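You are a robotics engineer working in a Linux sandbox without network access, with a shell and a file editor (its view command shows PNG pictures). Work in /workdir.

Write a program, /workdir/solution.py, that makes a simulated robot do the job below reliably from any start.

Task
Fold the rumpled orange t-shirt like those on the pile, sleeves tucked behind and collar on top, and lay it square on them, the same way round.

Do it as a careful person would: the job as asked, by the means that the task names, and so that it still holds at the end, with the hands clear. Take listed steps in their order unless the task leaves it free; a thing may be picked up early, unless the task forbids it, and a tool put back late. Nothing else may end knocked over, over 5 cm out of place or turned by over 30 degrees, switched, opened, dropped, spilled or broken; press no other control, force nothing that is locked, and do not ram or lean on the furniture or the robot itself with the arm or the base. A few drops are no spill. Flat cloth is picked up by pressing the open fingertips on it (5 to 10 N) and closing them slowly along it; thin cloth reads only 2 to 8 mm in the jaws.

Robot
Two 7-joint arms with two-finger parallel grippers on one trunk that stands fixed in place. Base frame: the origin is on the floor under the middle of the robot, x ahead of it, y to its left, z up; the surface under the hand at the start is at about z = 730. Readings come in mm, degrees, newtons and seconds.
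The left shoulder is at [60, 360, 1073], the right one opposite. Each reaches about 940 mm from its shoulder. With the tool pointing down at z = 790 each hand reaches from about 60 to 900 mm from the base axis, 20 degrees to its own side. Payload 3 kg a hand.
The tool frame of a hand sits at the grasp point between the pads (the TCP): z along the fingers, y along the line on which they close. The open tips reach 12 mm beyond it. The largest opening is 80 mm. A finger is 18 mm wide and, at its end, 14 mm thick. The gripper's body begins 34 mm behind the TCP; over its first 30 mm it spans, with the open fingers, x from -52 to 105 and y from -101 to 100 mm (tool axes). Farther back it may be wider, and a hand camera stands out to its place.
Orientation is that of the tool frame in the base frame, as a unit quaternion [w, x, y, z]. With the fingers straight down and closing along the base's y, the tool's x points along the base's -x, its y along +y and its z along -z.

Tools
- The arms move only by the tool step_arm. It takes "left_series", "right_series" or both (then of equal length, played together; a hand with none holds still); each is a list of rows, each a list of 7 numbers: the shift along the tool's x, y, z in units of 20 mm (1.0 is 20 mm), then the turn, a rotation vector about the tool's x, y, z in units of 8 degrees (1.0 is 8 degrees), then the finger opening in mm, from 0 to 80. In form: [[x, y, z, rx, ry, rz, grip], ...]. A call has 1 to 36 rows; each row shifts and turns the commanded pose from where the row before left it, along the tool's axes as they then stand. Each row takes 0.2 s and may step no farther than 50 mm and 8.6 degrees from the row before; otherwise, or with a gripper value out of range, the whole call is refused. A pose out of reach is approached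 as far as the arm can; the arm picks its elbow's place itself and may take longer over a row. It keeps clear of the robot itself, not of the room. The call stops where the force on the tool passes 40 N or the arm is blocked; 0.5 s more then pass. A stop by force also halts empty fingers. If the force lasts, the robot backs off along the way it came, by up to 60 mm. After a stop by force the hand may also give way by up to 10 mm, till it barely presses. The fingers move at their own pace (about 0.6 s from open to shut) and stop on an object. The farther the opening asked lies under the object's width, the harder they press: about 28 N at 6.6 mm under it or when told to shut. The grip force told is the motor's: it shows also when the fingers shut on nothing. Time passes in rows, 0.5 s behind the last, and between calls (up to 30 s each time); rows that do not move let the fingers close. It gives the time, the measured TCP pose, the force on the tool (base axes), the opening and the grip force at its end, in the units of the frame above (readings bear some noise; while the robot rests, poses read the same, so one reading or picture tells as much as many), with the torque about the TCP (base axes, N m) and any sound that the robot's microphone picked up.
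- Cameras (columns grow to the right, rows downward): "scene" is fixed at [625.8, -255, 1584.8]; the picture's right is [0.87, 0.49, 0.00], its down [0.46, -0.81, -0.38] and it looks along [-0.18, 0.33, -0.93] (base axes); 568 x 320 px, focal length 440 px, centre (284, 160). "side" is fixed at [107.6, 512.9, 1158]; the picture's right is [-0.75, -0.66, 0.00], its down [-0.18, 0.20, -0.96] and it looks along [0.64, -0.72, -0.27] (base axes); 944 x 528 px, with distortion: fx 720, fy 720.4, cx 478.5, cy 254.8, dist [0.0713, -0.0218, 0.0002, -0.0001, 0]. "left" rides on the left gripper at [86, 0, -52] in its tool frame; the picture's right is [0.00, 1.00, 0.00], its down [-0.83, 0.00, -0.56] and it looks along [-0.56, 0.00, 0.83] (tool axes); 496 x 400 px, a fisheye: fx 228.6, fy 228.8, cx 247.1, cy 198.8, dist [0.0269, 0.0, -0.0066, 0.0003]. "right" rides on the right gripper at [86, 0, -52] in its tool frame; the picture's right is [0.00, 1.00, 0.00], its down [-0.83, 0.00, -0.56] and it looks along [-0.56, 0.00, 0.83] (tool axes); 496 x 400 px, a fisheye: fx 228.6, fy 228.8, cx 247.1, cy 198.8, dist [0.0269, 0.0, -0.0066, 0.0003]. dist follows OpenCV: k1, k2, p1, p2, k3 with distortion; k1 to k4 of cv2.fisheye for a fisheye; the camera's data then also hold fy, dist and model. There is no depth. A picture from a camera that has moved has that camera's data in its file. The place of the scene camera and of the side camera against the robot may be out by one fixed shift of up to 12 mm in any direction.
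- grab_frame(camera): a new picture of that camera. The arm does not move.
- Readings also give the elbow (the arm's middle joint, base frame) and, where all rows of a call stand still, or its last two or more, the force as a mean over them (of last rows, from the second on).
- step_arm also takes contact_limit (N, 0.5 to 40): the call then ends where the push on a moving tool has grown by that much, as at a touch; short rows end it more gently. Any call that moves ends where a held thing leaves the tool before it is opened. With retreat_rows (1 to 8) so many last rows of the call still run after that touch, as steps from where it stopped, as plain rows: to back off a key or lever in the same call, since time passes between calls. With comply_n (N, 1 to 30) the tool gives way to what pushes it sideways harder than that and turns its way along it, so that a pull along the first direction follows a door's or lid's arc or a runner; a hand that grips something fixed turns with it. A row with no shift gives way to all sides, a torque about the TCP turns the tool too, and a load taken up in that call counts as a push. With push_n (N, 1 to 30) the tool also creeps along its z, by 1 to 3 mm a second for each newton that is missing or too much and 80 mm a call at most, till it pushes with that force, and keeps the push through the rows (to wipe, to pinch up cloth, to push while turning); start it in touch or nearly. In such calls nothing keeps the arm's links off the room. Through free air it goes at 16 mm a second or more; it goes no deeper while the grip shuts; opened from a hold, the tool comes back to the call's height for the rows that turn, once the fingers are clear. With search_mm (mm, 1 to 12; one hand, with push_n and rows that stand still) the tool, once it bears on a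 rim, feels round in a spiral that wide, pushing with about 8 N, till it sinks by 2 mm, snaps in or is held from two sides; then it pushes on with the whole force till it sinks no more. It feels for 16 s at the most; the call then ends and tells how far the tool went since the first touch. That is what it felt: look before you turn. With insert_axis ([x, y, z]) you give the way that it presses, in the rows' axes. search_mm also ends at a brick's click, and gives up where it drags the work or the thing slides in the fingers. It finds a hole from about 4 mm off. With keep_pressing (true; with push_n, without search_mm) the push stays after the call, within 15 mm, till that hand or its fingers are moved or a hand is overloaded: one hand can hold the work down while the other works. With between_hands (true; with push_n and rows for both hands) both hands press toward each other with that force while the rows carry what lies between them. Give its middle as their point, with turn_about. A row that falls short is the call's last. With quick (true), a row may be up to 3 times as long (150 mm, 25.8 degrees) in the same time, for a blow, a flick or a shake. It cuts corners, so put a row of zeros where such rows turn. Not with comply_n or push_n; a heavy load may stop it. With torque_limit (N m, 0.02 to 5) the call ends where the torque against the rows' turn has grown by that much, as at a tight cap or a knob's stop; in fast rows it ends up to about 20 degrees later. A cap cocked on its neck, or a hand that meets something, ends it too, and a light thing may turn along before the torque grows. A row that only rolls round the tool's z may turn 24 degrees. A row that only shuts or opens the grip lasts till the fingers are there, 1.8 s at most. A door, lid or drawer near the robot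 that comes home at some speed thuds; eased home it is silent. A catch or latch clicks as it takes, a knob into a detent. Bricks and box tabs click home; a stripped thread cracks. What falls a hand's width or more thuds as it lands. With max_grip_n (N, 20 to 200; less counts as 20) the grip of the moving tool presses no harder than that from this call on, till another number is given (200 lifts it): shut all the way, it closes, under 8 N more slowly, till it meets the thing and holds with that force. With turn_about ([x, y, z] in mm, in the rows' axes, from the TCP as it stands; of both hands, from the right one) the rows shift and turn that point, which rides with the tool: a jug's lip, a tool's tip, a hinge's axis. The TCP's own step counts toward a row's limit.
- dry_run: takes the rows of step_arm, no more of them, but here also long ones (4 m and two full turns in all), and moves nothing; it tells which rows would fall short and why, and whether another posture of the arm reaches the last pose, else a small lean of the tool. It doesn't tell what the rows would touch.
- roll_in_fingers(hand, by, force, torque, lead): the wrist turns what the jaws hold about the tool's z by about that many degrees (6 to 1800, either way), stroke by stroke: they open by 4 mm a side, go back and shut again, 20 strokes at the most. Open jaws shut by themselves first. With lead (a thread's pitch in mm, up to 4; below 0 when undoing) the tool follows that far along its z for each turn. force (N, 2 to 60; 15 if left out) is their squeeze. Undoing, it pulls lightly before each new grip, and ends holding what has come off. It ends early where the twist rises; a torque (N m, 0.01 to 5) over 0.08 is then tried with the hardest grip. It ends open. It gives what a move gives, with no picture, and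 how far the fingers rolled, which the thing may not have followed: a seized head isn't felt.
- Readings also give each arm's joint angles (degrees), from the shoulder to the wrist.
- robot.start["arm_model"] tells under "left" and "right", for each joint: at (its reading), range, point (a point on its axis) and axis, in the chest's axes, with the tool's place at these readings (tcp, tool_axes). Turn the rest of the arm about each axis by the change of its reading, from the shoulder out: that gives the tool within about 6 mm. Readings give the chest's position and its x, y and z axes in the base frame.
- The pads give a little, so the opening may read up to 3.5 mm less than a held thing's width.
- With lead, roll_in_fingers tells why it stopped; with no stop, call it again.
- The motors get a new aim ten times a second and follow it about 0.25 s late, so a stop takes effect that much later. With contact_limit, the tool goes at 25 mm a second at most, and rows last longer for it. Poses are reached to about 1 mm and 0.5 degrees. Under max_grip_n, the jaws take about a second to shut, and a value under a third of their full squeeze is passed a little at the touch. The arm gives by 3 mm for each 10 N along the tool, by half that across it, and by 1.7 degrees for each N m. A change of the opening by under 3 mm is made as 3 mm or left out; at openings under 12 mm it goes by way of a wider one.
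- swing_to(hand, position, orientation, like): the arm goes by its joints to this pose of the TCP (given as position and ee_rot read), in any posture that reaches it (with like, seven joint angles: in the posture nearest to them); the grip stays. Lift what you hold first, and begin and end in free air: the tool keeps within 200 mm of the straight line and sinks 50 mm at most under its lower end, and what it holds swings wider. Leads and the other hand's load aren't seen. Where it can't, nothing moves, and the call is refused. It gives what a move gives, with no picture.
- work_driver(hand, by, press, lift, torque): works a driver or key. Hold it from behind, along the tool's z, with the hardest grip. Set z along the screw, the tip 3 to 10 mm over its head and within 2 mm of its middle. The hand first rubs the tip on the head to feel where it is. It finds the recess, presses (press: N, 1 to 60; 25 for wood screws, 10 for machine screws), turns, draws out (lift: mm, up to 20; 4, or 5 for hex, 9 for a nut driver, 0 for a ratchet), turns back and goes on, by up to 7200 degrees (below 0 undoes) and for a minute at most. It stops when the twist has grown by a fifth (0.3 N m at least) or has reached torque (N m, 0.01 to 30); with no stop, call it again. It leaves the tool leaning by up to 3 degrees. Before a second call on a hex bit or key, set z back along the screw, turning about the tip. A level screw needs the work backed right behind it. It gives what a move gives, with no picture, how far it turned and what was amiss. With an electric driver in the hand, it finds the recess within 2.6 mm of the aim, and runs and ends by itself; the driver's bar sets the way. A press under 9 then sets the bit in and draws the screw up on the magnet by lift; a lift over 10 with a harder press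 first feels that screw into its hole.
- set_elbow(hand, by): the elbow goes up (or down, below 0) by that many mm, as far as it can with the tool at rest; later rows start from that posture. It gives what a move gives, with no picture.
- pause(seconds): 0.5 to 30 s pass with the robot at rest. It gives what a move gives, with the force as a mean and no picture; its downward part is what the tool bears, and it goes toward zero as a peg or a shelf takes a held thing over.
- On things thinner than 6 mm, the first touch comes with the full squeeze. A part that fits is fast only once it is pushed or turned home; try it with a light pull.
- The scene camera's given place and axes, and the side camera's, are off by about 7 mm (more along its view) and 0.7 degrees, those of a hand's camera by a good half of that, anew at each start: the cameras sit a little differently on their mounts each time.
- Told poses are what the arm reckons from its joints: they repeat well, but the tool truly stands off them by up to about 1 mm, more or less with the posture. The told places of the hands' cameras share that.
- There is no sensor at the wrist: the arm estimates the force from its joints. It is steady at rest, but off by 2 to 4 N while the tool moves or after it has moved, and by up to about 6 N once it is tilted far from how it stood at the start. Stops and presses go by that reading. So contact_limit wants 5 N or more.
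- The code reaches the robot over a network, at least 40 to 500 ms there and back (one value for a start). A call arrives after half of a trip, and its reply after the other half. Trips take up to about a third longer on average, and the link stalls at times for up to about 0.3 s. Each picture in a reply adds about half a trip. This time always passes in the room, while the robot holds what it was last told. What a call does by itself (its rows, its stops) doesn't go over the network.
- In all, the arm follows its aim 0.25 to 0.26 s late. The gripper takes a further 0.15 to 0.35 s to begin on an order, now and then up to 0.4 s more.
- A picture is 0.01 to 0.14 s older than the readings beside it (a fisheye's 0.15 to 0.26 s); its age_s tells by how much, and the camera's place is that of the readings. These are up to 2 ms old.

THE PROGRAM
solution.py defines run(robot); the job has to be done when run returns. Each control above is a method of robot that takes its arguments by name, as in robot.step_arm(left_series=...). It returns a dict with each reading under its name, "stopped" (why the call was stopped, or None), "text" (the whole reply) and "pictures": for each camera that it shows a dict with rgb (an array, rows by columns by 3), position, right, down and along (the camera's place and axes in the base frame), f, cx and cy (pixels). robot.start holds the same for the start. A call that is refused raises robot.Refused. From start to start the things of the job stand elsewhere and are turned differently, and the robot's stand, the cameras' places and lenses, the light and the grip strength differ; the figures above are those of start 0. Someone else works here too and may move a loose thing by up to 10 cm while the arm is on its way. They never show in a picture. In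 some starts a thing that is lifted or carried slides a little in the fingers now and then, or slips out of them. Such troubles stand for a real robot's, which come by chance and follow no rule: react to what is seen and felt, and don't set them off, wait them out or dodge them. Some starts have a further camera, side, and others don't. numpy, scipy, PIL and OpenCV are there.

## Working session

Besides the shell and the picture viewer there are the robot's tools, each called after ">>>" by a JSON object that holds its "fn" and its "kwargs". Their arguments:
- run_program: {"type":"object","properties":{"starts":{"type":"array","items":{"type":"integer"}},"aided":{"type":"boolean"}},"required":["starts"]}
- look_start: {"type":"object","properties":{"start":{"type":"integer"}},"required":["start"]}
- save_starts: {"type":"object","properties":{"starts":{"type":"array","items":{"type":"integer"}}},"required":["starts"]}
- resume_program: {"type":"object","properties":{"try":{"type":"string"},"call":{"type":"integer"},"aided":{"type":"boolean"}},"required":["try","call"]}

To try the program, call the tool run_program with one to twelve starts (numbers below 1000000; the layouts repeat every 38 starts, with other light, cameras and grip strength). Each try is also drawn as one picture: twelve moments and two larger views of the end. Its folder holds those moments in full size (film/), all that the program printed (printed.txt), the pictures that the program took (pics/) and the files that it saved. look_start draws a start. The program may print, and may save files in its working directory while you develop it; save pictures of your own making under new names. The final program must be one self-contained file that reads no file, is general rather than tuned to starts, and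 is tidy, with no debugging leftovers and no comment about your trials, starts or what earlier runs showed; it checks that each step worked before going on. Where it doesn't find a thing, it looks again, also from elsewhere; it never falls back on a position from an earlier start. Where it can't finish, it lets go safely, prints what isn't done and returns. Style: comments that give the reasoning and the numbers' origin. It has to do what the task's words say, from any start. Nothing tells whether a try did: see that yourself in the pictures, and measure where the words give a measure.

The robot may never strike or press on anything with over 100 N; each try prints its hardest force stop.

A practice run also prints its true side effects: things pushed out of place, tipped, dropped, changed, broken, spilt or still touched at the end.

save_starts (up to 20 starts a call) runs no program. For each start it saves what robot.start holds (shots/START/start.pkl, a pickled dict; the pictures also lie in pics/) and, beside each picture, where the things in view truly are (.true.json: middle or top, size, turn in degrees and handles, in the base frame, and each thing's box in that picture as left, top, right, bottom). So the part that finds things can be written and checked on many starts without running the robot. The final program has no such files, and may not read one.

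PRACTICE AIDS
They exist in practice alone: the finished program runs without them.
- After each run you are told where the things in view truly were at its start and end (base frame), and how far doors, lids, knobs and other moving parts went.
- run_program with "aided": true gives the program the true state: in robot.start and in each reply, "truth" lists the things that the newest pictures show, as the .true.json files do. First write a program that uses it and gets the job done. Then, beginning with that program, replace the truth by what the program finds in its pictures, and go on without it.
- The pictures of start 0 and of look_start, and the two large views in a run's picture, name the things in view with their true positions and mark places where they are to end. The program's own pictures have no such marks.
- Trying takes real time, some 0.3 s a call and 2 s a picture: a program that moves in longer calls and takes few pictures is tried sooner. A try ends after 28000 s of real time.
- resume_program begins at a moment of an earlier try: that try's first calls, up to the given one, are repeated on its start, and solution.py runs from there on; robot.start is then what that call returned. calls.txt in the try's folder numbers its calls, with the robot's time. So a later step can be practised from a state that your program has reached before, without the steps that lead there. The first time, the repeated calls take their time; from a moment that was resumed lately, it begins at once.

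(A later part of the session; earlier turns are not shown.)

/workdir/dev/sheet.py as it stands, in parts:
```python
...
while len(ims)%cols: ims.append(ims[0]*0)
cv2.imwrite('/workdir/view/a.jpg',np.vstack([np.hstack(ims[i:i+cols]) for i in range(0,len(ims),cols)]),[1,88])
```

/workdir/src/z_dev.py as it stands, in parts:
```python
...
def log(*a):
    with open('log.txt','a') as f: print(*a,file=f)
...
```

```bash
cd /workdir && for s in 2 21 35 10; do echo "== $s"; grep -v -E '^\s*(call|step)' runs/030_start$s/log.txt | cut -c1-170 | awk '/TROUBLE/{f=1} f' | grep -E 'tail|diagonal|again|TROUBLE|pinched|near' | head -50; ls runs/030_start$s | head -80 | tr '\n' ' '; done
```

```text
== 2
TROUBLE forced ['run', 'work', '_b']
near 431.0 pile [ 673. -195.] -29.2 yc 298 xn 461.0
pinched {'left': 8.0}
again [706. 474.]
pinched {'left': 8.4}
again [608. 528.]
pinched {'left': 7.6}
again [626. 454.]
pinched {'left': 6.8}
tail [524. 192.] 331
pinched {'right': 4.8}
diagonal 311 -123
again [724. 244.]
pinched {'left': 6.2}
tail [496. 518.] 0
again [674. 398.]
pinched {'left': 6.2}
again [634. 430.]
pinched {'left': 4.8}
tail [576. 214.] 297
pinched {'right': 2.8}
    lie = self.lay_diagonal(tail, shirt, span)
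  File "solution.py", line 920, in lay_diagonal
calls.txt d01_heap.pkl d01_heap.png d02_tail.pkl d02_tail.png d03_diag.pkl d03_diag.png d04_lie.pkl d04_lie.png d05_lie.pkl d05_lie.png d06_lie.pkl d06_lie.png d07_strip.pkl d07_strip.png d08_hem.pkl d08_hem.png d09_packet.pkl d09_packet.png d10_heap.pkl d10_heap.png d11_again.pkl d11_again.png d12_again.pkl d12_again.png d13_again.pkl d13_again.png d14_tail.pkl d14_tail.png d15_diag.pkl d15_diag.png d16_again.pkl d16_again.png d17_tail.pkl d17_tail.png d18_again.pkl d18_again.png d19_again.pkl d19_again.png d20_tail.pkl d20_tail.png film film.png log.txt pics printed.txt solution.py == 21
TROUBLE forced ['run', 'work', '_b']
near 435.0 pile [ 760. -404.] 15.5 yc 172 xn 465.0
pinched {'left': 6.4}
again [660. 240.]
pinched {'left': 7.3}
tail [510. 392.] 0
again [652. 188.]
pinched {'left': 2.3}
tail [550.  10.] 327
pinched {'right': 3.5}
diagonal 240 -124
again [640. 406.]
pinched {'left': 3.8}
tail [670.   2.] 334
pinched {'right': 6.6}
diagonal 284 -116
again [692. 116.]
pinched {'left': 3.6}
tail [598. -72.] 403
pinched {'right': 3.2}
diagonal 464 136
again [732. 326.]
pinched {'left': 3.5}
tail [674. -62.] 398
pinched {'right': 5.6}
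    lie = self.lay_diagonal(tail, shirt, span)
  File "solution.py", line 918, in lay_diagonal
calls.txt d01_heap.pkl d01_heap.png d02_tail.pkl d02_tail.png d03_diag.pkl d03_diag.png d04_lie.pkl d04_lie.png d05_lie.pkl d05_lie.png d06_lie.pkl d06_lie.png d07_strip.pkl d07_strip.png d08_hem.pkl d08_hem.png d09_packet.pkl d09_packet.png d10_heap.pkl d10_heap.png d11_again.pkl d11_again.png d12_tail.pkl d12_tail.png d13_again.pkl d13_again.png d14_tail.pkl d14_tail.png d15_diag.pkl d15_diag.png d16_again.pkl d16_again.png d17_tail.pkl d17_tail.png d18_diag.pkl d18_diag.png d19_again.pkl d19_again.png d20_tail.pkl d20_tail.png d21_diag.pkl d21_diag.png d22_again.pkl d22_again.png d23_tail.pkl d23_tail.png film film.png log.txt pics printed.txt solution.py == 35
TROUBLE forced ['run', 'work', '_b']
near 339.0 pile [ 674. -271.] -20.0 yc 210 xn 369.0
pinched {'left': 8.1}
again [590. 344.]
pinched {'left': 5.9}
again [522. 330.]
pinched {'left': 4.6}
tail [478. 152.] 272
pinched {'right': 1.4}
diagonal 365 -56
again [630. 490.]
pinched {'left': 5.4}
tail [576.  28.] 397
pinched {'right': 3.0}
diagonal 351 -1
again [716.  34.]
pinched {'left': 3.8}
tail [488.  30.] 393
pinched {'right': 4.1}
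diagonal 289 -166
again [582. 264.]
pinched {'left': 3.8}
tail [432. 114.] 321
pinched {'right': 3.5}
diagonal 287 -55
again [708. 116.]
pinched {'left': 3.2}
tail [588.  92.] 337
pinched {'right': 3.0}
diagonal 521 133
again [658. 370.]
    tail, shirt, span = self.draw_out(tip, shirt)
calls.txt d01_heap.pkl d01_heap.png d02_tail.pkl d02_tail.png d03_diag.pkl d03_diag.png d04_lie.pkl d04_lie.png d05_lie.pkl d05_lie.png d06_lie.pkl d06_lie.png d07_strip.pkl d07_strip.png d08_hem.pkl d08_hem.png d09_packet.pkl d09_packet.png d10_heap.pkl d10_heap.png d11_again.pkl d11_again.png d12_again.pkl d12_again.png d13_tail.pkl d13_tail.png d14_diag.pkl d14_diag.png d15_again.pkl d15_again.png d16_tail.pkl d16_tail.png d17_diag.pkl d17_diag.png d18_again.pkl d18_again.png d19_tail.pkl d19_tail.png d20_diag.pkl d20_diag.png d21_again.pkl d21_again.png d22_tail.pkl d22_tail.png d23_diag.pkl d23_diag.png d24_again.pkl d24_again.png d25_tail.pkl d25_tail.png d26_diag.pkl d26_diag.png d27_again.pkl d27_again.png film film.png log.txt pics printed.txt solution.py == 10
TROUBLE forced ['run', 'work', '_b']
near 193.0 pile [ 367. -312.] -3.1 yc 141 xn 241.0
pinched {'left': 3.8}
tail [426.  58.] 295
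pinched {'right': 4.0}
diagonal 319 -68
again [472. -64.]
pinched {'left': 3.8}
tail [360. -32.] 392
pinched {'right': 6.5}
diagonal 291 -1
again [572. 306.]
pinched {'left': 3.4}
tail [482. -60.] 413
pinched {'right': 2.9}
diagonal 484 136
again [518. 284.]
pinched {'left': 3.8}
tail [474. -64.] 415
pinched {'right': 2.9}
diagonal 649 -134
pinched {'left': 6.3}
calls.txt d01_heap.pkl d01_heap.png d02_tail.pkl d02_tail.png d03_diag.pkl d03_diag.png d04_lie.pkl d04_lie.png d05_lie.pkl d05_lie.png d06_lie.pkl d06_lie.png d07_strip.pkl d07_strip.png d08_hem.pkl d08_hem.png d09_packet.pkl d09_packet.png d10_heap.pkl d10_heap.png d11_tail.pkl d11_tail.png d12_diag.pkl d12_diag.png d13_again.pkl d13_again.png d14_tail.pkl d14_tail.png d15_diag.pkl d15_diag.png d16_again.pkl d16_again.png d17_tail.pkl d17_tail.png d18_diag.pkl d18_diag.png d19_again.pkl d19_again.png d20_tail.pkl d20_tail.png d21_diag.pkl d21_diag.png d22_lie.pkl d22_lie.png film film.png log.txt pics printed.txt solution.py 
```

```bash
cd /workdir && cat dev/sheet.py; python3 - <<'E'
import cv2,glob,numpy as np,os
rows=[]
ims=[]
for s in (2,21):
    fs=sorted(glob.glob(f'runs/030_start{s}/d*.png'))[9:]
    for f in fs:
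        im=cv2.imread(f); 
        im=cv2.resize(im,None,fx=0.5,fy=0.5,interpolation=cv2.INTER_AREA)
        cv2.putText(im,f'{s} '+os.path.basename(f)[:-4],(3,14),0,0.5,(0,0,255),1)
        ims.append(im)
print(ims[0].shape,len(ims))
while len(ims)%5: ims.append(np.zeros_like(ims[0]))
cv2.imwrite('view/a.jpg',np.vstack([np.hstack(ims[i:i+5]) for i in range(0,len(ims),5)]))
E
```

```text
"sheet.py RUN starts(comma|all) glob [cols] [half-size mm] [scale]: crops of the plan pictures round the shirt, one row a start"
import sys,glob,os,re,cv2,numpy as np,pickle
sys.path.insert(0,'/workdir/dev')
from zoom import *
run=sys.argv[1]; starts=sorted(int(d.split('start')[1]) for d in glob.glob(f'/workdir/runs/{run}_start*')) if sys.argv[2]=='all' else list(map(int,sys.argv[2].split(',')))
pat=re.compile(sys.argv[3]); cols=int(sys.argv[4]); half=float(sys.argv[5]) if len(sys.argv)>5 else 310; sc=float(sys.argv[6]) if len(sys.argv)>6 else 0.55
N=int(2*half*sc); ims=[]
for n in starts:
    d=f'/workdir/runs/{run}_start{n}/'
    fs=sorted((f for f in os.listdir(d) if re.match(r'[ds]\d\d_',f) and not f.endswith('png') and pat.search(f)),key=lambda f:f[1:3])
    if len(sys.argv)>7: fs=fs[int(sys.argv[7]):]
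    while len(ims)%cols and len(sys.argv)>7: ims.append(ims[0]*0)
    for f in fs:
        if f.endswith('pkl'):
            cams=pickle.load(open(d+f,'rb')); z=785 if 'end' in f or 'pile' in f else 737
            plan=Plan(cams,float(z)); g=plan.garments()
            if 'end' in f or 'pile' in f: m=max(g,key=lambda m:area(m&plan.cream))
            else: m=max(g,key=lambda m:points_of(m)[:,1].mean()+area(m)/1000)
            p=points_of(m); c=(p.min(0)+p.max(0))/2
            im=ortho(cams,c[0]-half,c[0]+half,c[1]-half,c[1]+half,z,sc,False)
        else:
            im=cv2.imread(d+f); h,w=im.shape[:2]; k=N/min(w,int(h*1.3)); im=cv2.resize(im,None,fx=k,fy=k,interpolation=cv2.INTER_AREA); x=max(0,(im.shape[1]-N)//2); im=im[:,x:x+N]
        o=np.zeros((N,N,3),np.uint8); o[:min(N,im.shape[0]),:min(N,im.shape[1])]=im[:N,:N]
        cv2.putText(o,f'{n} {f[:-4]}',(4,14),0,0.5,(0,130,0),2); ims.append(o)
while len(ims)%cols: ims.append(ims[0]*0)
cv2.imwrite('/workdir/view/a.jpg',np.vstack([np.hstack(ims[i:i+cols]) for i in range(0,len(ims),cols)]),[1,88])
(290, 475, 3) 25
```

View /workdir/view/a.jpg

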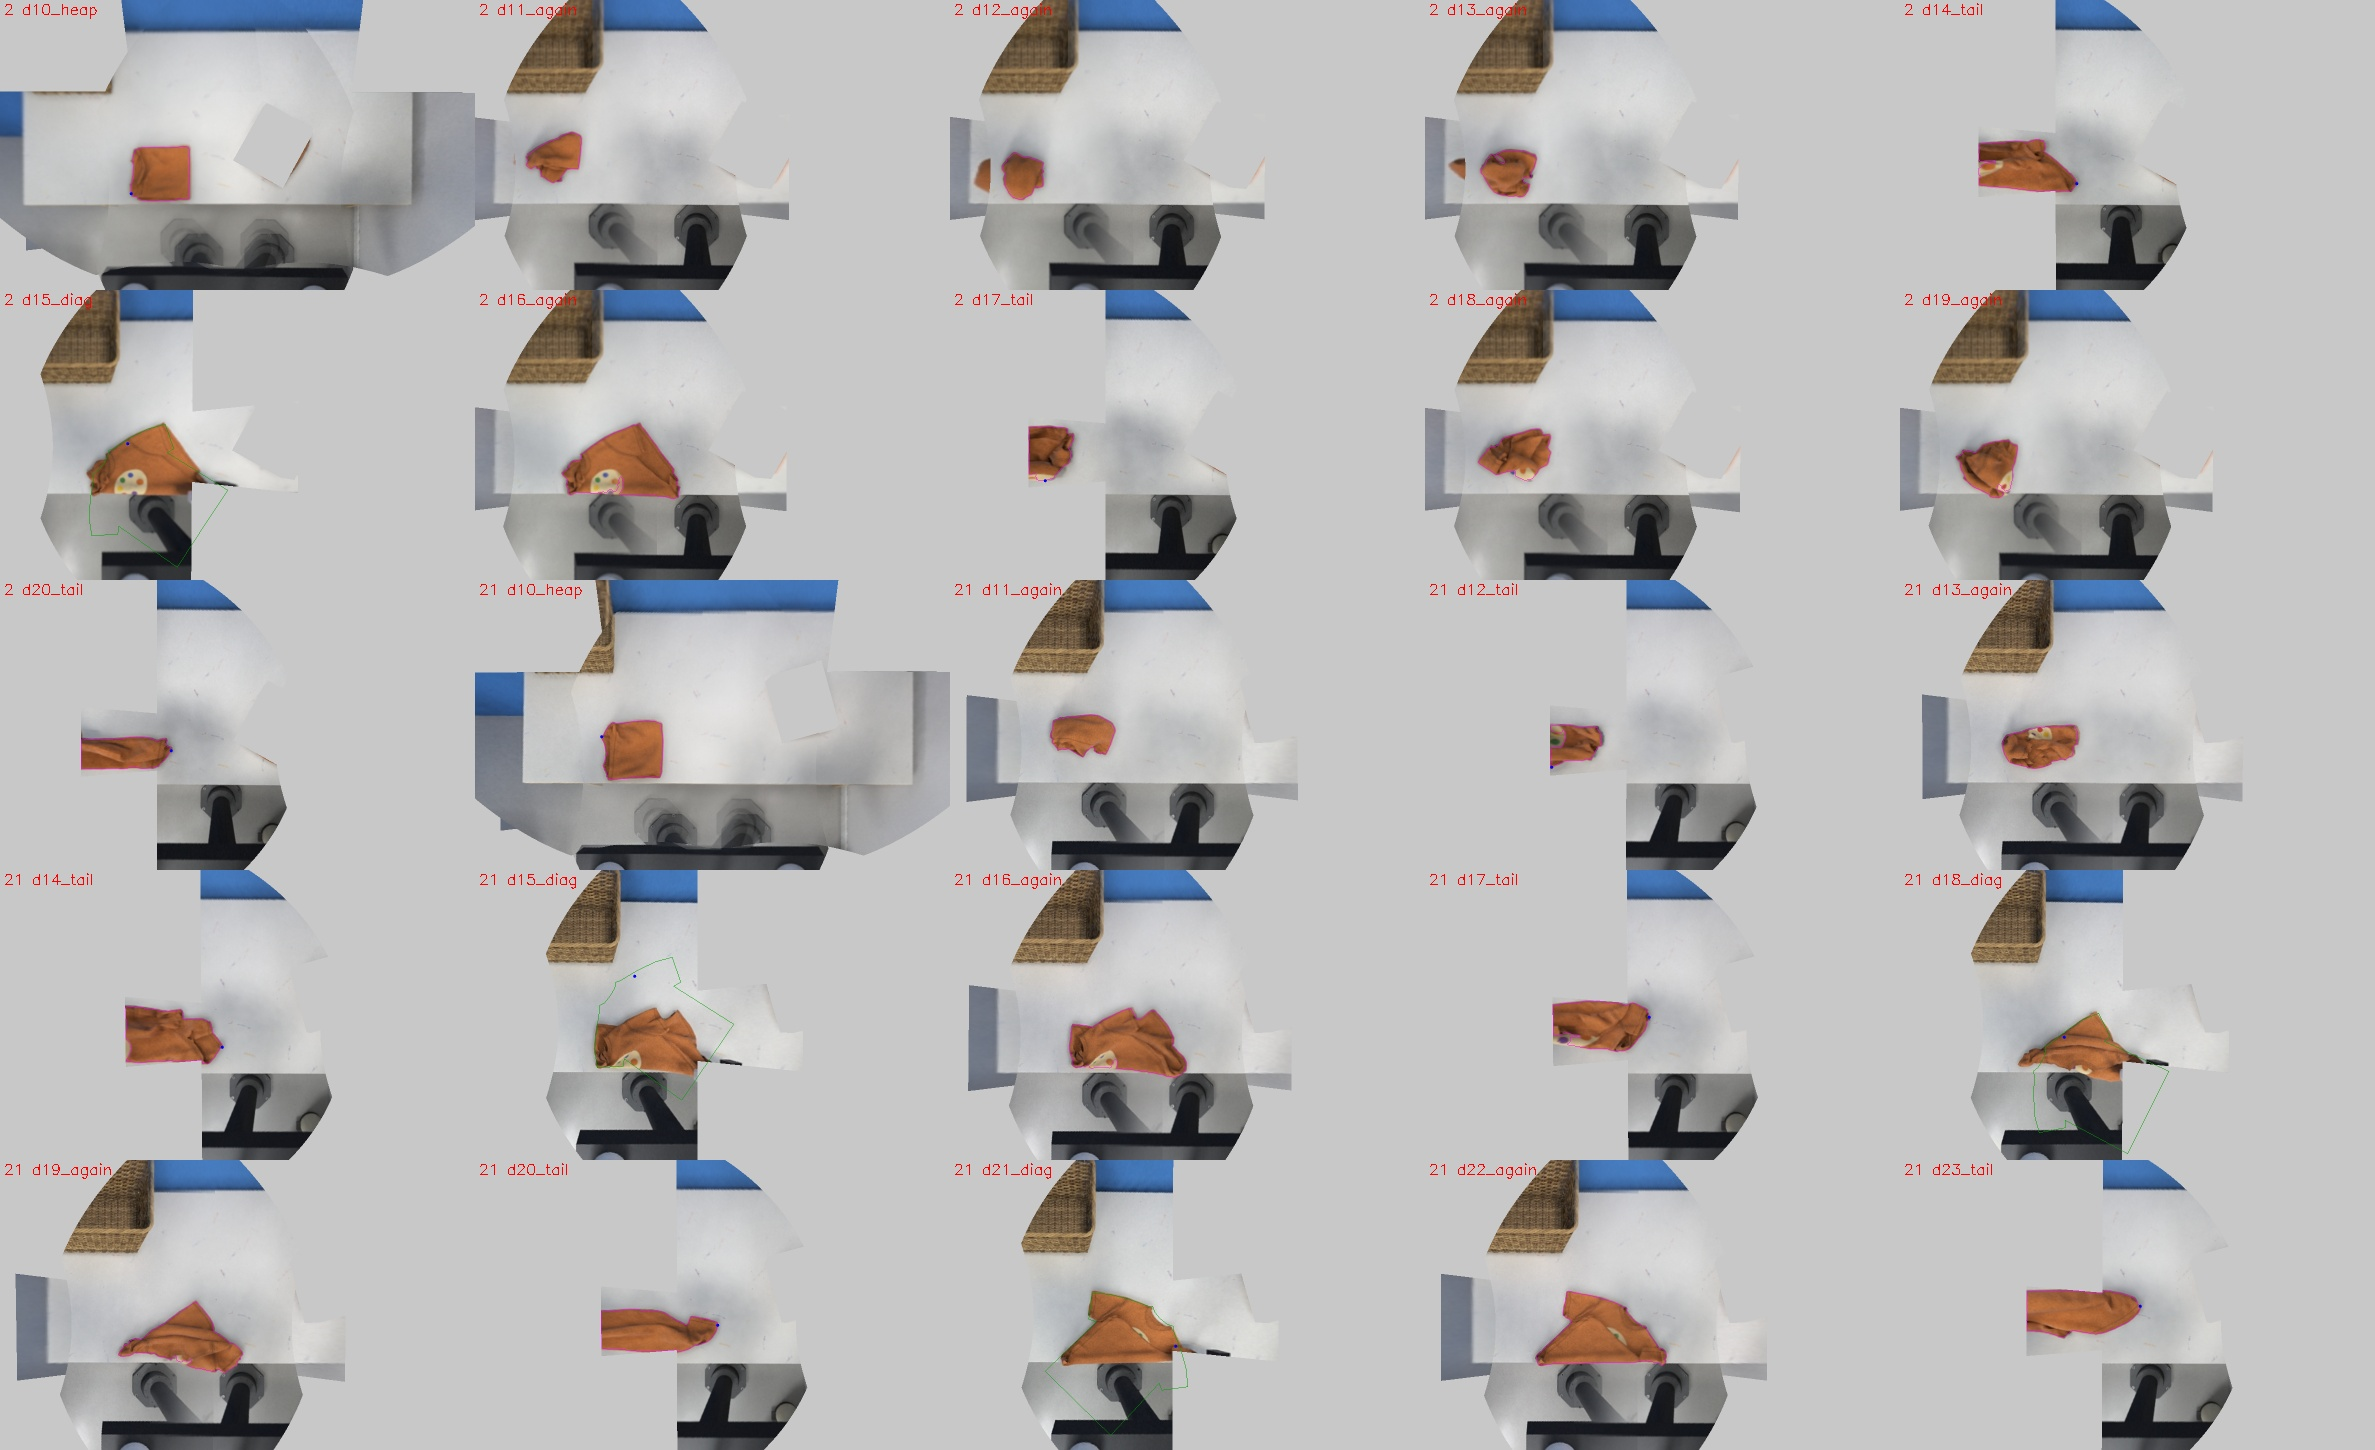

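```bash
cd /workdir && nproc; python3 - <<'E'
import re,glob
for run,ss in (('030',(2,21,35,10,24)),('029',(17,)),('028',None)):
  for d in sorted(glob.glob(f'runs/{run}_start*')):
    n=int(d.split('start')[1])
    if ss and n not in ss: continue
    L=[(float(a),float(b)) for a,b in re.findall(r'\[(\d+)s t=([\d.]+)\]',open(d+'/log.txt').read())]
    import numpy as np
    L=np.array(L); ts=np.arange(0,L[-1,1],80)
    r=np.interp(ts,L[:,1],L[:,0]); print(d,L[-1],np.round(np.diff(r)/80,1))
E
grep -l TROUBLE runs/02[3-9]_*/log.txt | while read f; do echo "== $f"; awk '/TROUBLE/{f=1} f' $f | grep -E '^(tail|diagonal|TROUBLE)' | cut -c1-60 | tr '\n' ';' | cut -c1-420; echo; done 2>/dev/null | grep -B1 -E 'tail' | grep -v '^--' | head -70
```

```text
2
runs/030_start10 [1739.  481.] [4.4 3.8 2.5 4.8 3.2 2.9]
runs/030_start2 [1938.   539.2] [4.8 3.1 3.  5.1 3.6 2.5]
runs/030_start21 [1828.   536.2] [4.3 3.9 3.6 3.8 2.7 2.6]
runs/030_start24 [1382.   420.6] [4.5 3.3 3.4 2.8 2.9]
runs/030_start35 [1920.   535.2] [4.2 3.8 3.3 5.5 2.5 3. ]
runs/029_start17 [1588.   236.3] [8.8 6.3]
runs/028_start0 [5693.   734.3] [10.6  6.3  7.3  5.7  9.  12.3  2.   9.   7.7]
runs/028_start11 [3447.   462.4] [ 9.7  8.   4.2 10.5  7.6]
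runs/028_start12 [3902.   616.2] [8.4 5.7 4.5 8.  6.  3.8 6.1]
runs/028_start14 [4722.   571.2] [9.5 6.5 7.9 9.7 6.9 8.2 9.3]
runs/028_start19 [4687.   716.3] [8.3 5.4 5.  7.5 4.9 4.6 7.7 7.9]
runs/028_start22 [5056.  657.] [11.2  6.8  5.7 11.2  6.   4.2  8.3  8.2]
runs/028_start25 [4586.   627.6] [8.4 6.1 4.4 7.8 6.8 8.2 9.4]
runs/028_start30 [3637.   483.5] [10.2  7.1  5.5  9.7 10.6  2.3]
runs/028_start32 [4998.   670.7] [9.9 6.3 4.5 9.3 8.  2.1 9.5 9.7]
runs/028_start33 [4152.  664.] [8.1 6.  3.7 8.1 6.7 1.5 7.4 7.7]
runs/028_start5 [4628.   679.4] [7.8 6.5 3.9 7.2 6.7 4.6 8.2 7.9]
runs/028_start6 [2937.   428.6] [8.5 5.9 6.  6.  6.8]
== runs/026_start22/log.txt
TROUBLE the fold came out crooked ['run', 'work', '__init__';tail [616. 158.] 248;tail [462. 148.] 272;tail [660. 126.] 290;tail [534. 164.] 237;tail [604.  52.] 351;tail [578. 134.] 266;tail [540.  56.] 345;tail [530.  70.] 332;tail [596.  52.] 348;tail [442. 140.] 285;tail [668. 210.] 216;tail [450. 200.] 230;tail [482. 152.] 261;tail [624. 238.] 171;tail [504. 184.] 225;TROUBLE the shirt does not open ['run', 'wor
== runs/027_start11/log.txt
TROUBLE the fold came out crooked ['run', 'work', '__init__';tail [728.  88.] 318;diagonal 281 108;tail [632.  96.] 304;diagonal 286 -127;tail [684.  42.] 358;diagonal 440 133;tail [688.  22.] 377;diagonal 574 -137;tail [630.  42.] 361;diagonal 463 141;tail [714.  18.] 385;diagonal 541 -135;
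== runs/028_start0/log.txt
TROUBLE a pinch caught nothing ['run', 'work', 'check_stack';tail [584. 164.] 179;tail [396.  38.] 314;diagonal 402 129;tail [504. -50.] 379;diagonal 566 -135;
== runs/028_start12/log.txt
TROUBLE the shirt does not lie neatly on the pile: it reache;tail [482. 272.] 0;tail [360. -18.] 379;diagonal 579 135;tail [522. -70.] 401;diagonal 442 -135;
== runs/028_start14/log.txt
TROUBLE the shirt does not lie neatly on the pile: it reache;tail [560. 158.] 204;tail [350.  86.] 264;diagonal 336 149;tail [480.  28.] 303;diagonal 495 -132;tail [474.  56.] 275;diagonal 376 135;
== runs/028_start19/log.txt
TROUBLE the shirt does not lie neatly on the pile: it reache;tail [638.  74.] 264;diagonal 279 -81;tail [516. -42.] 375;diagonal 294 -146;tail [454.  14.] 336;diagonal 322 143;tail [640.   4.] 333;diagonal 323 -148;
== runs/028_start22/log.txt
TROUBLE the shirt does not lie neatly on the pile: its colla;tail [616. 166.] 229;tail [440.  98.] 318;diagonal 402 139;tail [646.  34.] 365;diagonal 543 -139;tail [614.  66.] 328;diagonal 601 -136;
== runs/028_start25/log.txt
TROUBLE the shirt does not lie neatly on the pile: its colla;tail [474. 124.] 292;diagonal 294 -105;tail [354. 144.] 288;diagonal 268 111;tail [392. 120.] 302;diagonal 256 -170;tail [422.  86.] 330;diagonal 415 134;
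== runs/028_start32/log.txt
TROUBLE the shirt does not lie neatly on the pile: it lies a;tail [554.  64.] 267;diagonal 270 -127;tail [514.  54.] 281;diagonal 331 -145;
== runs/028_start33/log.txt
TROUBLE the shirt does not lie neatly on the pile: its colla;tail [654.  34.] 349;diagonal 298 -106;tail [504.  12.] 367;diagonal 518 135;tail [584. -26.] 398;diagonal 625 -135;
== runs/028_start5/log.txt
TROUBLE the shirt does not lie neatly on the pile: it is not;tail [570.  96.] 235;diagonal 294 162;tail [546.  18.] 312;diagonal 485 -132;tail [524. -46.] 377;diagonal 469 -143;tail [522. -66.] 397;diagonal 590 -137;
== runs/028_start6/log.txt
TROUBLE a move fell short: stopped in row 2 (left hand): the;tail [552.  26.] 319;diagonal 441 -96;tail [414. -44.] 376;diagonal 659 -136;tail [574. -26.] 378;diagonal 537 135;tail [454. -24.] 354;diagonal 383 -131;
```

```bash
cd /workdir && cat src/a_motion.py
```

```text
import contextlib
import itertools
import re

import cv2
import numpy as np
from scipy.spatial import cKDTree
from scipy.spatial.transform import Rotation, Slerp

TABLE = 730.0
HANDS = ("left", "right")
OUT = {"left": 1.0, "right": -1.0}      # sign of y on a hand's own side
SHOULDER = {h: np.array([60.0, 360.0 * OUT[h], 1073.0]) for h in HANDS}
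DOWN = np.diag([-1.0, 1.0, -1.0])       # fingers down, closing along y
TIP = 12.0                              # the fingertips reach this far past the TCP


class Trouble(Exception):
    """A step did not come out as planned; the table has to be looked at anew."""


def other(hand):
    return "right" if hand == "left" else "left"


def unit(v):
    v = np.asarray(v, float)
    return v / max(np.linalg.norm(v), 1e-9)


def heading(v):
    return float(np.degrees(np.arctan2(v[1], v[0])))


def way(degrees):
    return np.array([np.cos(np.radians(degrees)), np.sin(np.radians(degrees))])


def wrap(degrees, middle=0.0, period=360.0):
    return (degrees - middle + period / 2) % period - period / 2 + middle


# ---------------------------------------------------------------- moving

def spare_reach(hand, position, finger_axis):
    """How much farther (mm) the wrist could go. From the arm model: the wrist centre lies
    207 mm behind the TCP and 88 mm off the tool's axis, and at most 719 mm from the shoulder."""
    to_shoulder = SHOULDER[hand] - (position - 207.0 * finger_axis)
    along = np.sum(to_shoulder * finger_axis, -1)
    across = np.sqrt(np.maximum(np.sum(to_shoulder ** 2, -1) - along ** 2, 0.0))
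    return 719.0 - np.hypot(along, across - 88.0)


def attitude(yaw, pitch, roll):
    """Tool axes. At yaw 0 the hand's camera is on the robot's side and looks ahead;
    a positive pitch swings the fingers ahead, a positive roll to the hand's left."""
    angles = np.stack([yaw, -np.asarray(pitch), roll], -1)
    return Rotation.from_euler("ZYX", angles, degrees=True).as_matrix() @ DOWN


def ease_of_reach(hand, position, finger_axis):
    """Zero where the wrist is neither stretched out nor folded up, else the mm that are missing.
    The elbow's range lets the wrist come no nearer to the shoulder than 212 mm."""
    spare = spare_reach(hand, position, finger_axis)
    return np.minimum(spare - 8.0, 0.0) + np.minimum(719.0 - spare - 228.0, 0.0)


def leaned(hand, poses):
    """Tool axes for rows of poses, leaning to or from the shoulder as far as reach demands."""
    axes = attitude(poses[:, 3], poses[:, 4], poses[:, 5])
    out = poses[:, :3] - SHOULDER[hand]
    hinge = np.stack([out[:, 1], -out[:, 0], 0 * out[:, 0]], -1)
    hinge /= np.linalg.norm(hinge, axis=1, keepdims=True)
    z = axes[:, :, 2]
    hinge[spare_reach(hand, poses[:, :3], z) > 250] *= -1
    leans = np.radians(np.arange(0.0, 70.0, 0.5))[:, None, None]
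    tried = (z * np.cos(leans) + np.cross(hinge, z) * np.sin(leans)
             + hinge * np.sum(hinge * z, -1, keepdims=True) * (1 - np.cos(leans)))
    best = np.argmax(ease_of_reach(hand, poses[:, :3], tried), 0)
    return Rotation.from_rotvec(hinge * leans[best, 0]).as_matrix() @ axes


def between(frames, places):
    """Poses at fractional places in a list of them; the fingers take each opening at once."""
    poses = np.stack([np.interp(places, np.arange(len(frames)), c) for c in frames.T], 1)
    poses[:, 6] = frames[np.ceil(places - 1e-6).astype(int), 6]
    return poses


def level_pitch(hand, position, yaw, wanted=0.0):
    """The pitch nearest to the wanted one that brings a spot in reach with both fingertips level,
    and the mm of reach still missing. Beyond 22 degrees the hand's camera would touch the table."""
    pitches = np.array(sorted(np.arange(-35.0, 22.5), key=lambda p: abs(p - wanted)))
    ease = ease_of_reach(hand, np.asarray(position), attitude(yaw + 0 * pitches, pitches, 0 * pitches)[:, :, 2])
    return pitches[np.argmax(ease)], -ease.max()


def stance(hand, spot, yaw, surface=TABLE):
    """Place, yaw and pitch for a pinch. Leaning sideways lifts one fingertip off the cloth, so far
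    out the hand rather turns a little. 20 mm of missing reach make a lean of about 7 degrees."""
    tried = []
    for turn in (0, 15, -15, 30, -30, 45, -45, 60, -60):
        pitch, missing = level_pitch(hand, [*spot, surface + TIP], yaw + turn)
        tried.append((max(missing, 20.0), abs(turn), yaw + turn, pitch))
    _, _, yaw, pitch = min(tried)
    return dict(xy=np.asarray(spot), yaw=yaw, pitch=pitch, roll=0)


class Arms:
    """Both arms, steered by poses [x, y, z, yaw, pitch, roll, opening] in the base frame."""

    def __init__(self, robot):
        self.robot = robot
        self.now = robot.start
        self.script = None              # while a list, moves are noted in it and not made
        self.aim = {}
        for h in HANDS:
            self.aim[h] = np.full(7, 0.0 if self.now[h + "_grasp_force"] > 10 else min(self.opening(h), 80.0))
            self._take_measured(h)

    def at(self, hand):
        return np.array(self.now[hand + "_position"], float)

    def axes(self, hand):
        w, x, y, z = self.now[hand + "_ee_rot"]
        return Rotation.from_quat([x, y, z, w]).as_matrix()

    def opening(self, hand):
        return float(self.now[hand + "_grip_width"])

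    def holds(self, hand):
        """Shut on nothing the jaws read 0, on this cloth 2 to 8 mm."""
        return self.aim[hand][6] == 0 and self.opening(hand) > 1.2

    def picture(self, hand):
        return self.robot.grab_frame(camera=hand)["pictures"][hand]

    def _take_measured(self, hand):
        yaw, pitch, roll = Rotation.from_matrix(self.axes(hand) @ DOWN).as_euler("ZYX", degrees=True)
        self.aim[hand][:6] = [*self.at(hand), wrap(yaw, -60 * OUT[hand]), -pitch, roll]

    def _keyframes(self, hand, steps, count):
        """Each step is a dict that changes the pose, or some of xy, x, y, z, yaw, pitch, roll and grip."""
        slots = {"pose": slice(0, 7), "xy": slice(0, 2), "x": 0, "y": 1, "z": 2, "yaw": 3, "pitch": 4, "roll": 5, "grip": 6}
        frames = [self.aim[hand].copy()]
        for step in list(steps) + [{}] * (count - len(steps)):
            frames.append(frames[-1].copy())
            for name, value in step.items():
                frames[-1][slots[name]] = value
        return np.array(frames)

    def move(self, steps, pace=45.0, ease=0, wait=0, **options):
        """Take the hands through their lists of steps, in time with each other. pace is in mm a
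        row; ease spreads the start and the stop over that many rows, so that hanging cloth
        swings less; wait adds rows at rest."""
        count = max(len(s) for s in steps.values())
        frames = {h: self._keyframes(h, steps.get(h, []), count) for h in HANDS}
        if self.script is not None:
            self.script += [{h: frames[h][k + 1] for h in HANDS} for k in range(count)]
            self.aim = {h: frames[h][-1].copy() for h in HANDS}
            return
        grid = np.linspace(0, count, 60 * count + 1)
        dense, axes, cost = {}, {}, np.zeros(len(grid) - 1)
        for h in steps:
            dense[h] = between(frames[h], grid)
            axes[h] = Rotation.from_matrix(leaned(h, dense[h]))
            shift = np.linalg.norm(np.diff(dense[h][:, :3], axis=0), axis=1)
            turn = np.degrees((axes[h][:-1].inv() * axes[h][1:]).magnitude())
            cost = np.maximum(cost, np.maximum(shift / pace, turn / 7.5))   # a row turns 8.6 at most
        done = np.concatenate([[0.0], np.cumsum(cost + 1e-6)])
        rows = max(int(np.ceil(done[-1] + ease - 0.01)), 1)
        k = np.arange(rows) + 0.5
        speed = np.minimum(1.0, np.minimum(k, rows - k) / ease) if ease else np.ones(rows)
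        place = np.interp(np.cumsum(speed) / speed.sum() * done[-1], done, np.arange(len(grid)))
        place = np.concatenate([place, place[-1:].repeat(wait)])
        paths = {h: (between(frames[h], place / 60), Slerp(np.arange(len(grid)), axes[h])(place).as_matrix()) for h in steps}
        for first in range(0, len(place), 36):
            self._play({h: (p[first:first + 36], r[first:first + 36]) for h, (p, r) in paths.items()}, options)

    def rows(self, steps, **options):
        """Play the steps as they are, one to a row, and go on from the height where they end."""
        if self.script is not None:
            return self.move({h: steps[h][-1:] for h in steps})
        poses = {h: self._keyframes(h, steps[h], len(steps[h]))[1:] for h in steps}
        self._play({h: (p, leaned(h, p)) for h, p in poses.items()}, options)
        for h in steps:
            self.aim[h][2] = self.at(h)[2]

    def _series(self, paths, longest=(49.5, 8.5)):
        """Rows, each in the tool's axes as the row before leaves them."""
        series = {}
        for h, (poses, axes) in paths.items():
            position, frame, rows = self.at(h), self.axes(h), []
            for pose, wanted in zip(poses, axes):
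                shift = frame.T @ (pose[:3] - position)
                turn = np.degrees(Rotation.from_matrix(frame.T @ wanted).as_rotvec())
                shift *= min(1.0, longest[0] / max(np.linalg.norm(shift), 1e-9))
                turn *= min(1.0, longest[1] / max(np.linalg.norm(turn), 1e-9))
                rows.append([*(shift / 20).tolist(), *(turn / 8).tolist(), float(pose[6])])
                position = position + frame @ shift
                frame = frame @ Rotation.from_rotvec(turn, degrees=True).as_matrix()
            series[h + "_series"] = rows
        return series

    def _play(self, paths, options):
        try:
            self.now = self.robot.step_arm(**self._series(paths), **options)
        except self.robot.Refused as refusal:
            raise Trouble("a move was refused: %s" % refusal) from refusal
        short = False
        for h, (poses, _) in paths.items():
            self.aim[h] = poses[-1].copy()
            if np.linalg.norm(self.at(h) - poses[-1, :3]) > 12 or self.now["stopped"]:
                short = True
                self._take_measured(h)
        if short:
            raise Trouble("a move fell short: %s" % (self.now["stopped"] or "out of reach"))

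    def swing(self, hand, pose, elbow):
        """Go by the joints to a pose in free air, with the elbow from upright (0) to turned out (1).
        Turned out, it keeps the forearms apart, and the wrist from lining up with the forearm."""
        inward = -OUT[hand] * heading(pose[:2] - SHOULDER[hand][:2])
        like = [inward - 60 * elbow, 55 * elbow, 75 * elbow, 125, -60 * elbow, 55, inward + OUT[hand] * pose[3] + 20 * elbow]
        x, y, z, w = Rotation.from_matrix(leaned(hand, pose[None])[0]).as_quat().tolist()
        try:
            self.now = self.robot.swing_to(hand=hand, position=pose[:3].tolist(), orientation=[w, x, y, z],
                                           like=[float(a) for a in like])
        except self.robot.Refused as refusal:
            log('swing refused', refusal)
            return False
        self.aim[hand][:6] = pose[:6]
        if np.linalg.norm(self.at(hand) - pose[:3]) > 12 or self.now["stopped"]:
            self._take_measured(hand)
        return True

    def travel(self, goals, clear=TABLE + 200.0, upright=True):
        """Take empty hands up and over to poses in free air. An arm that has wound itself up goes
        by its joints instead, and so does one whose elbow has strayed from upright."""
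        poses = {h: self._keyframes(h, [goals[h]], 1)[-1] for h in goals}
        try:
            self.move({h: [dict(z=max(self.aim[h][2], clear)), goals[h]] for h in goals})
        except Trouble:
            if "force" in str(self.now["stopped"]):
                raise
        for h in goals:
            if np.linalg.norm(self.at(h) - poses[h][:3]) > 12 or (upright and abs(self.now[h + "_joint angles"][2]) > 35):
                self.swing(h, poses[h], 0.0)
        if any(np.linalg.norm(self.at(h) - poses[h][:3]) > 12 for h in goals):
            self.move({h: [goals[h]] for h in goals})

    def _first_short_row(self, paths):
        try:
            text = self.robot.dry_run(**self._series(paths, (np.inf, np.inf)))["text"]
        except self.robot.Refused:
            return np.inf
        return min([int(row) for row in re.findall(r"row (\d+):", text)], default=np.inf)

    def perform(self, act, hands=HANDS, elbow=0.0):
        """Carry out the moves of act, whose first pose is in free air. An arm cannot change its
        posture while it holds cloth, so a dry run first picks elbows that get through all of them."""
        aim, self.script = {h: self.aim[h].copy() for h in HANDS}, []
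        try:
            act()
        finally:
            script, self.script, self.aim = self.script, None, aim
        frames = {h: np.array([s[h] for s in script]) for h in hands}
        self.travel({h: dict(pose=frames[h][0]) for h in hands}, upright=not elbow)
        places = np.linspace(0, len(script) - 1, 36 // (len(script) - 1) * (len(script) - 1) + 1)[1:]
        paths = {h: (between(frames[h], places), leaned(h, between(frames[h], places))) for h in hands}
        posture, got = dict.fromkeys(hands, 0.0), {}

        def adopt(elbows):
            for h, e in zip(hands, elbows):
                if posture[h] != e and self.swing(h, frames[h][0], e):
                    posture[h] = e

        for elbows in sorted(itertools.product((0.0, 0.5, 1.0), repeat=len(hands)), key=lambda e: np.abs(np.subtract(e, elbow)).sum()):
            adopt(elbows)
            got[elbows] = self._first_short_row(paths)
            if got[elbows] == np.inf:
                break
        adopt(max(got, key=got.get))
        log('PERFORM', act.__qualname__.split('.')[1], len(places), got)
        act()
```

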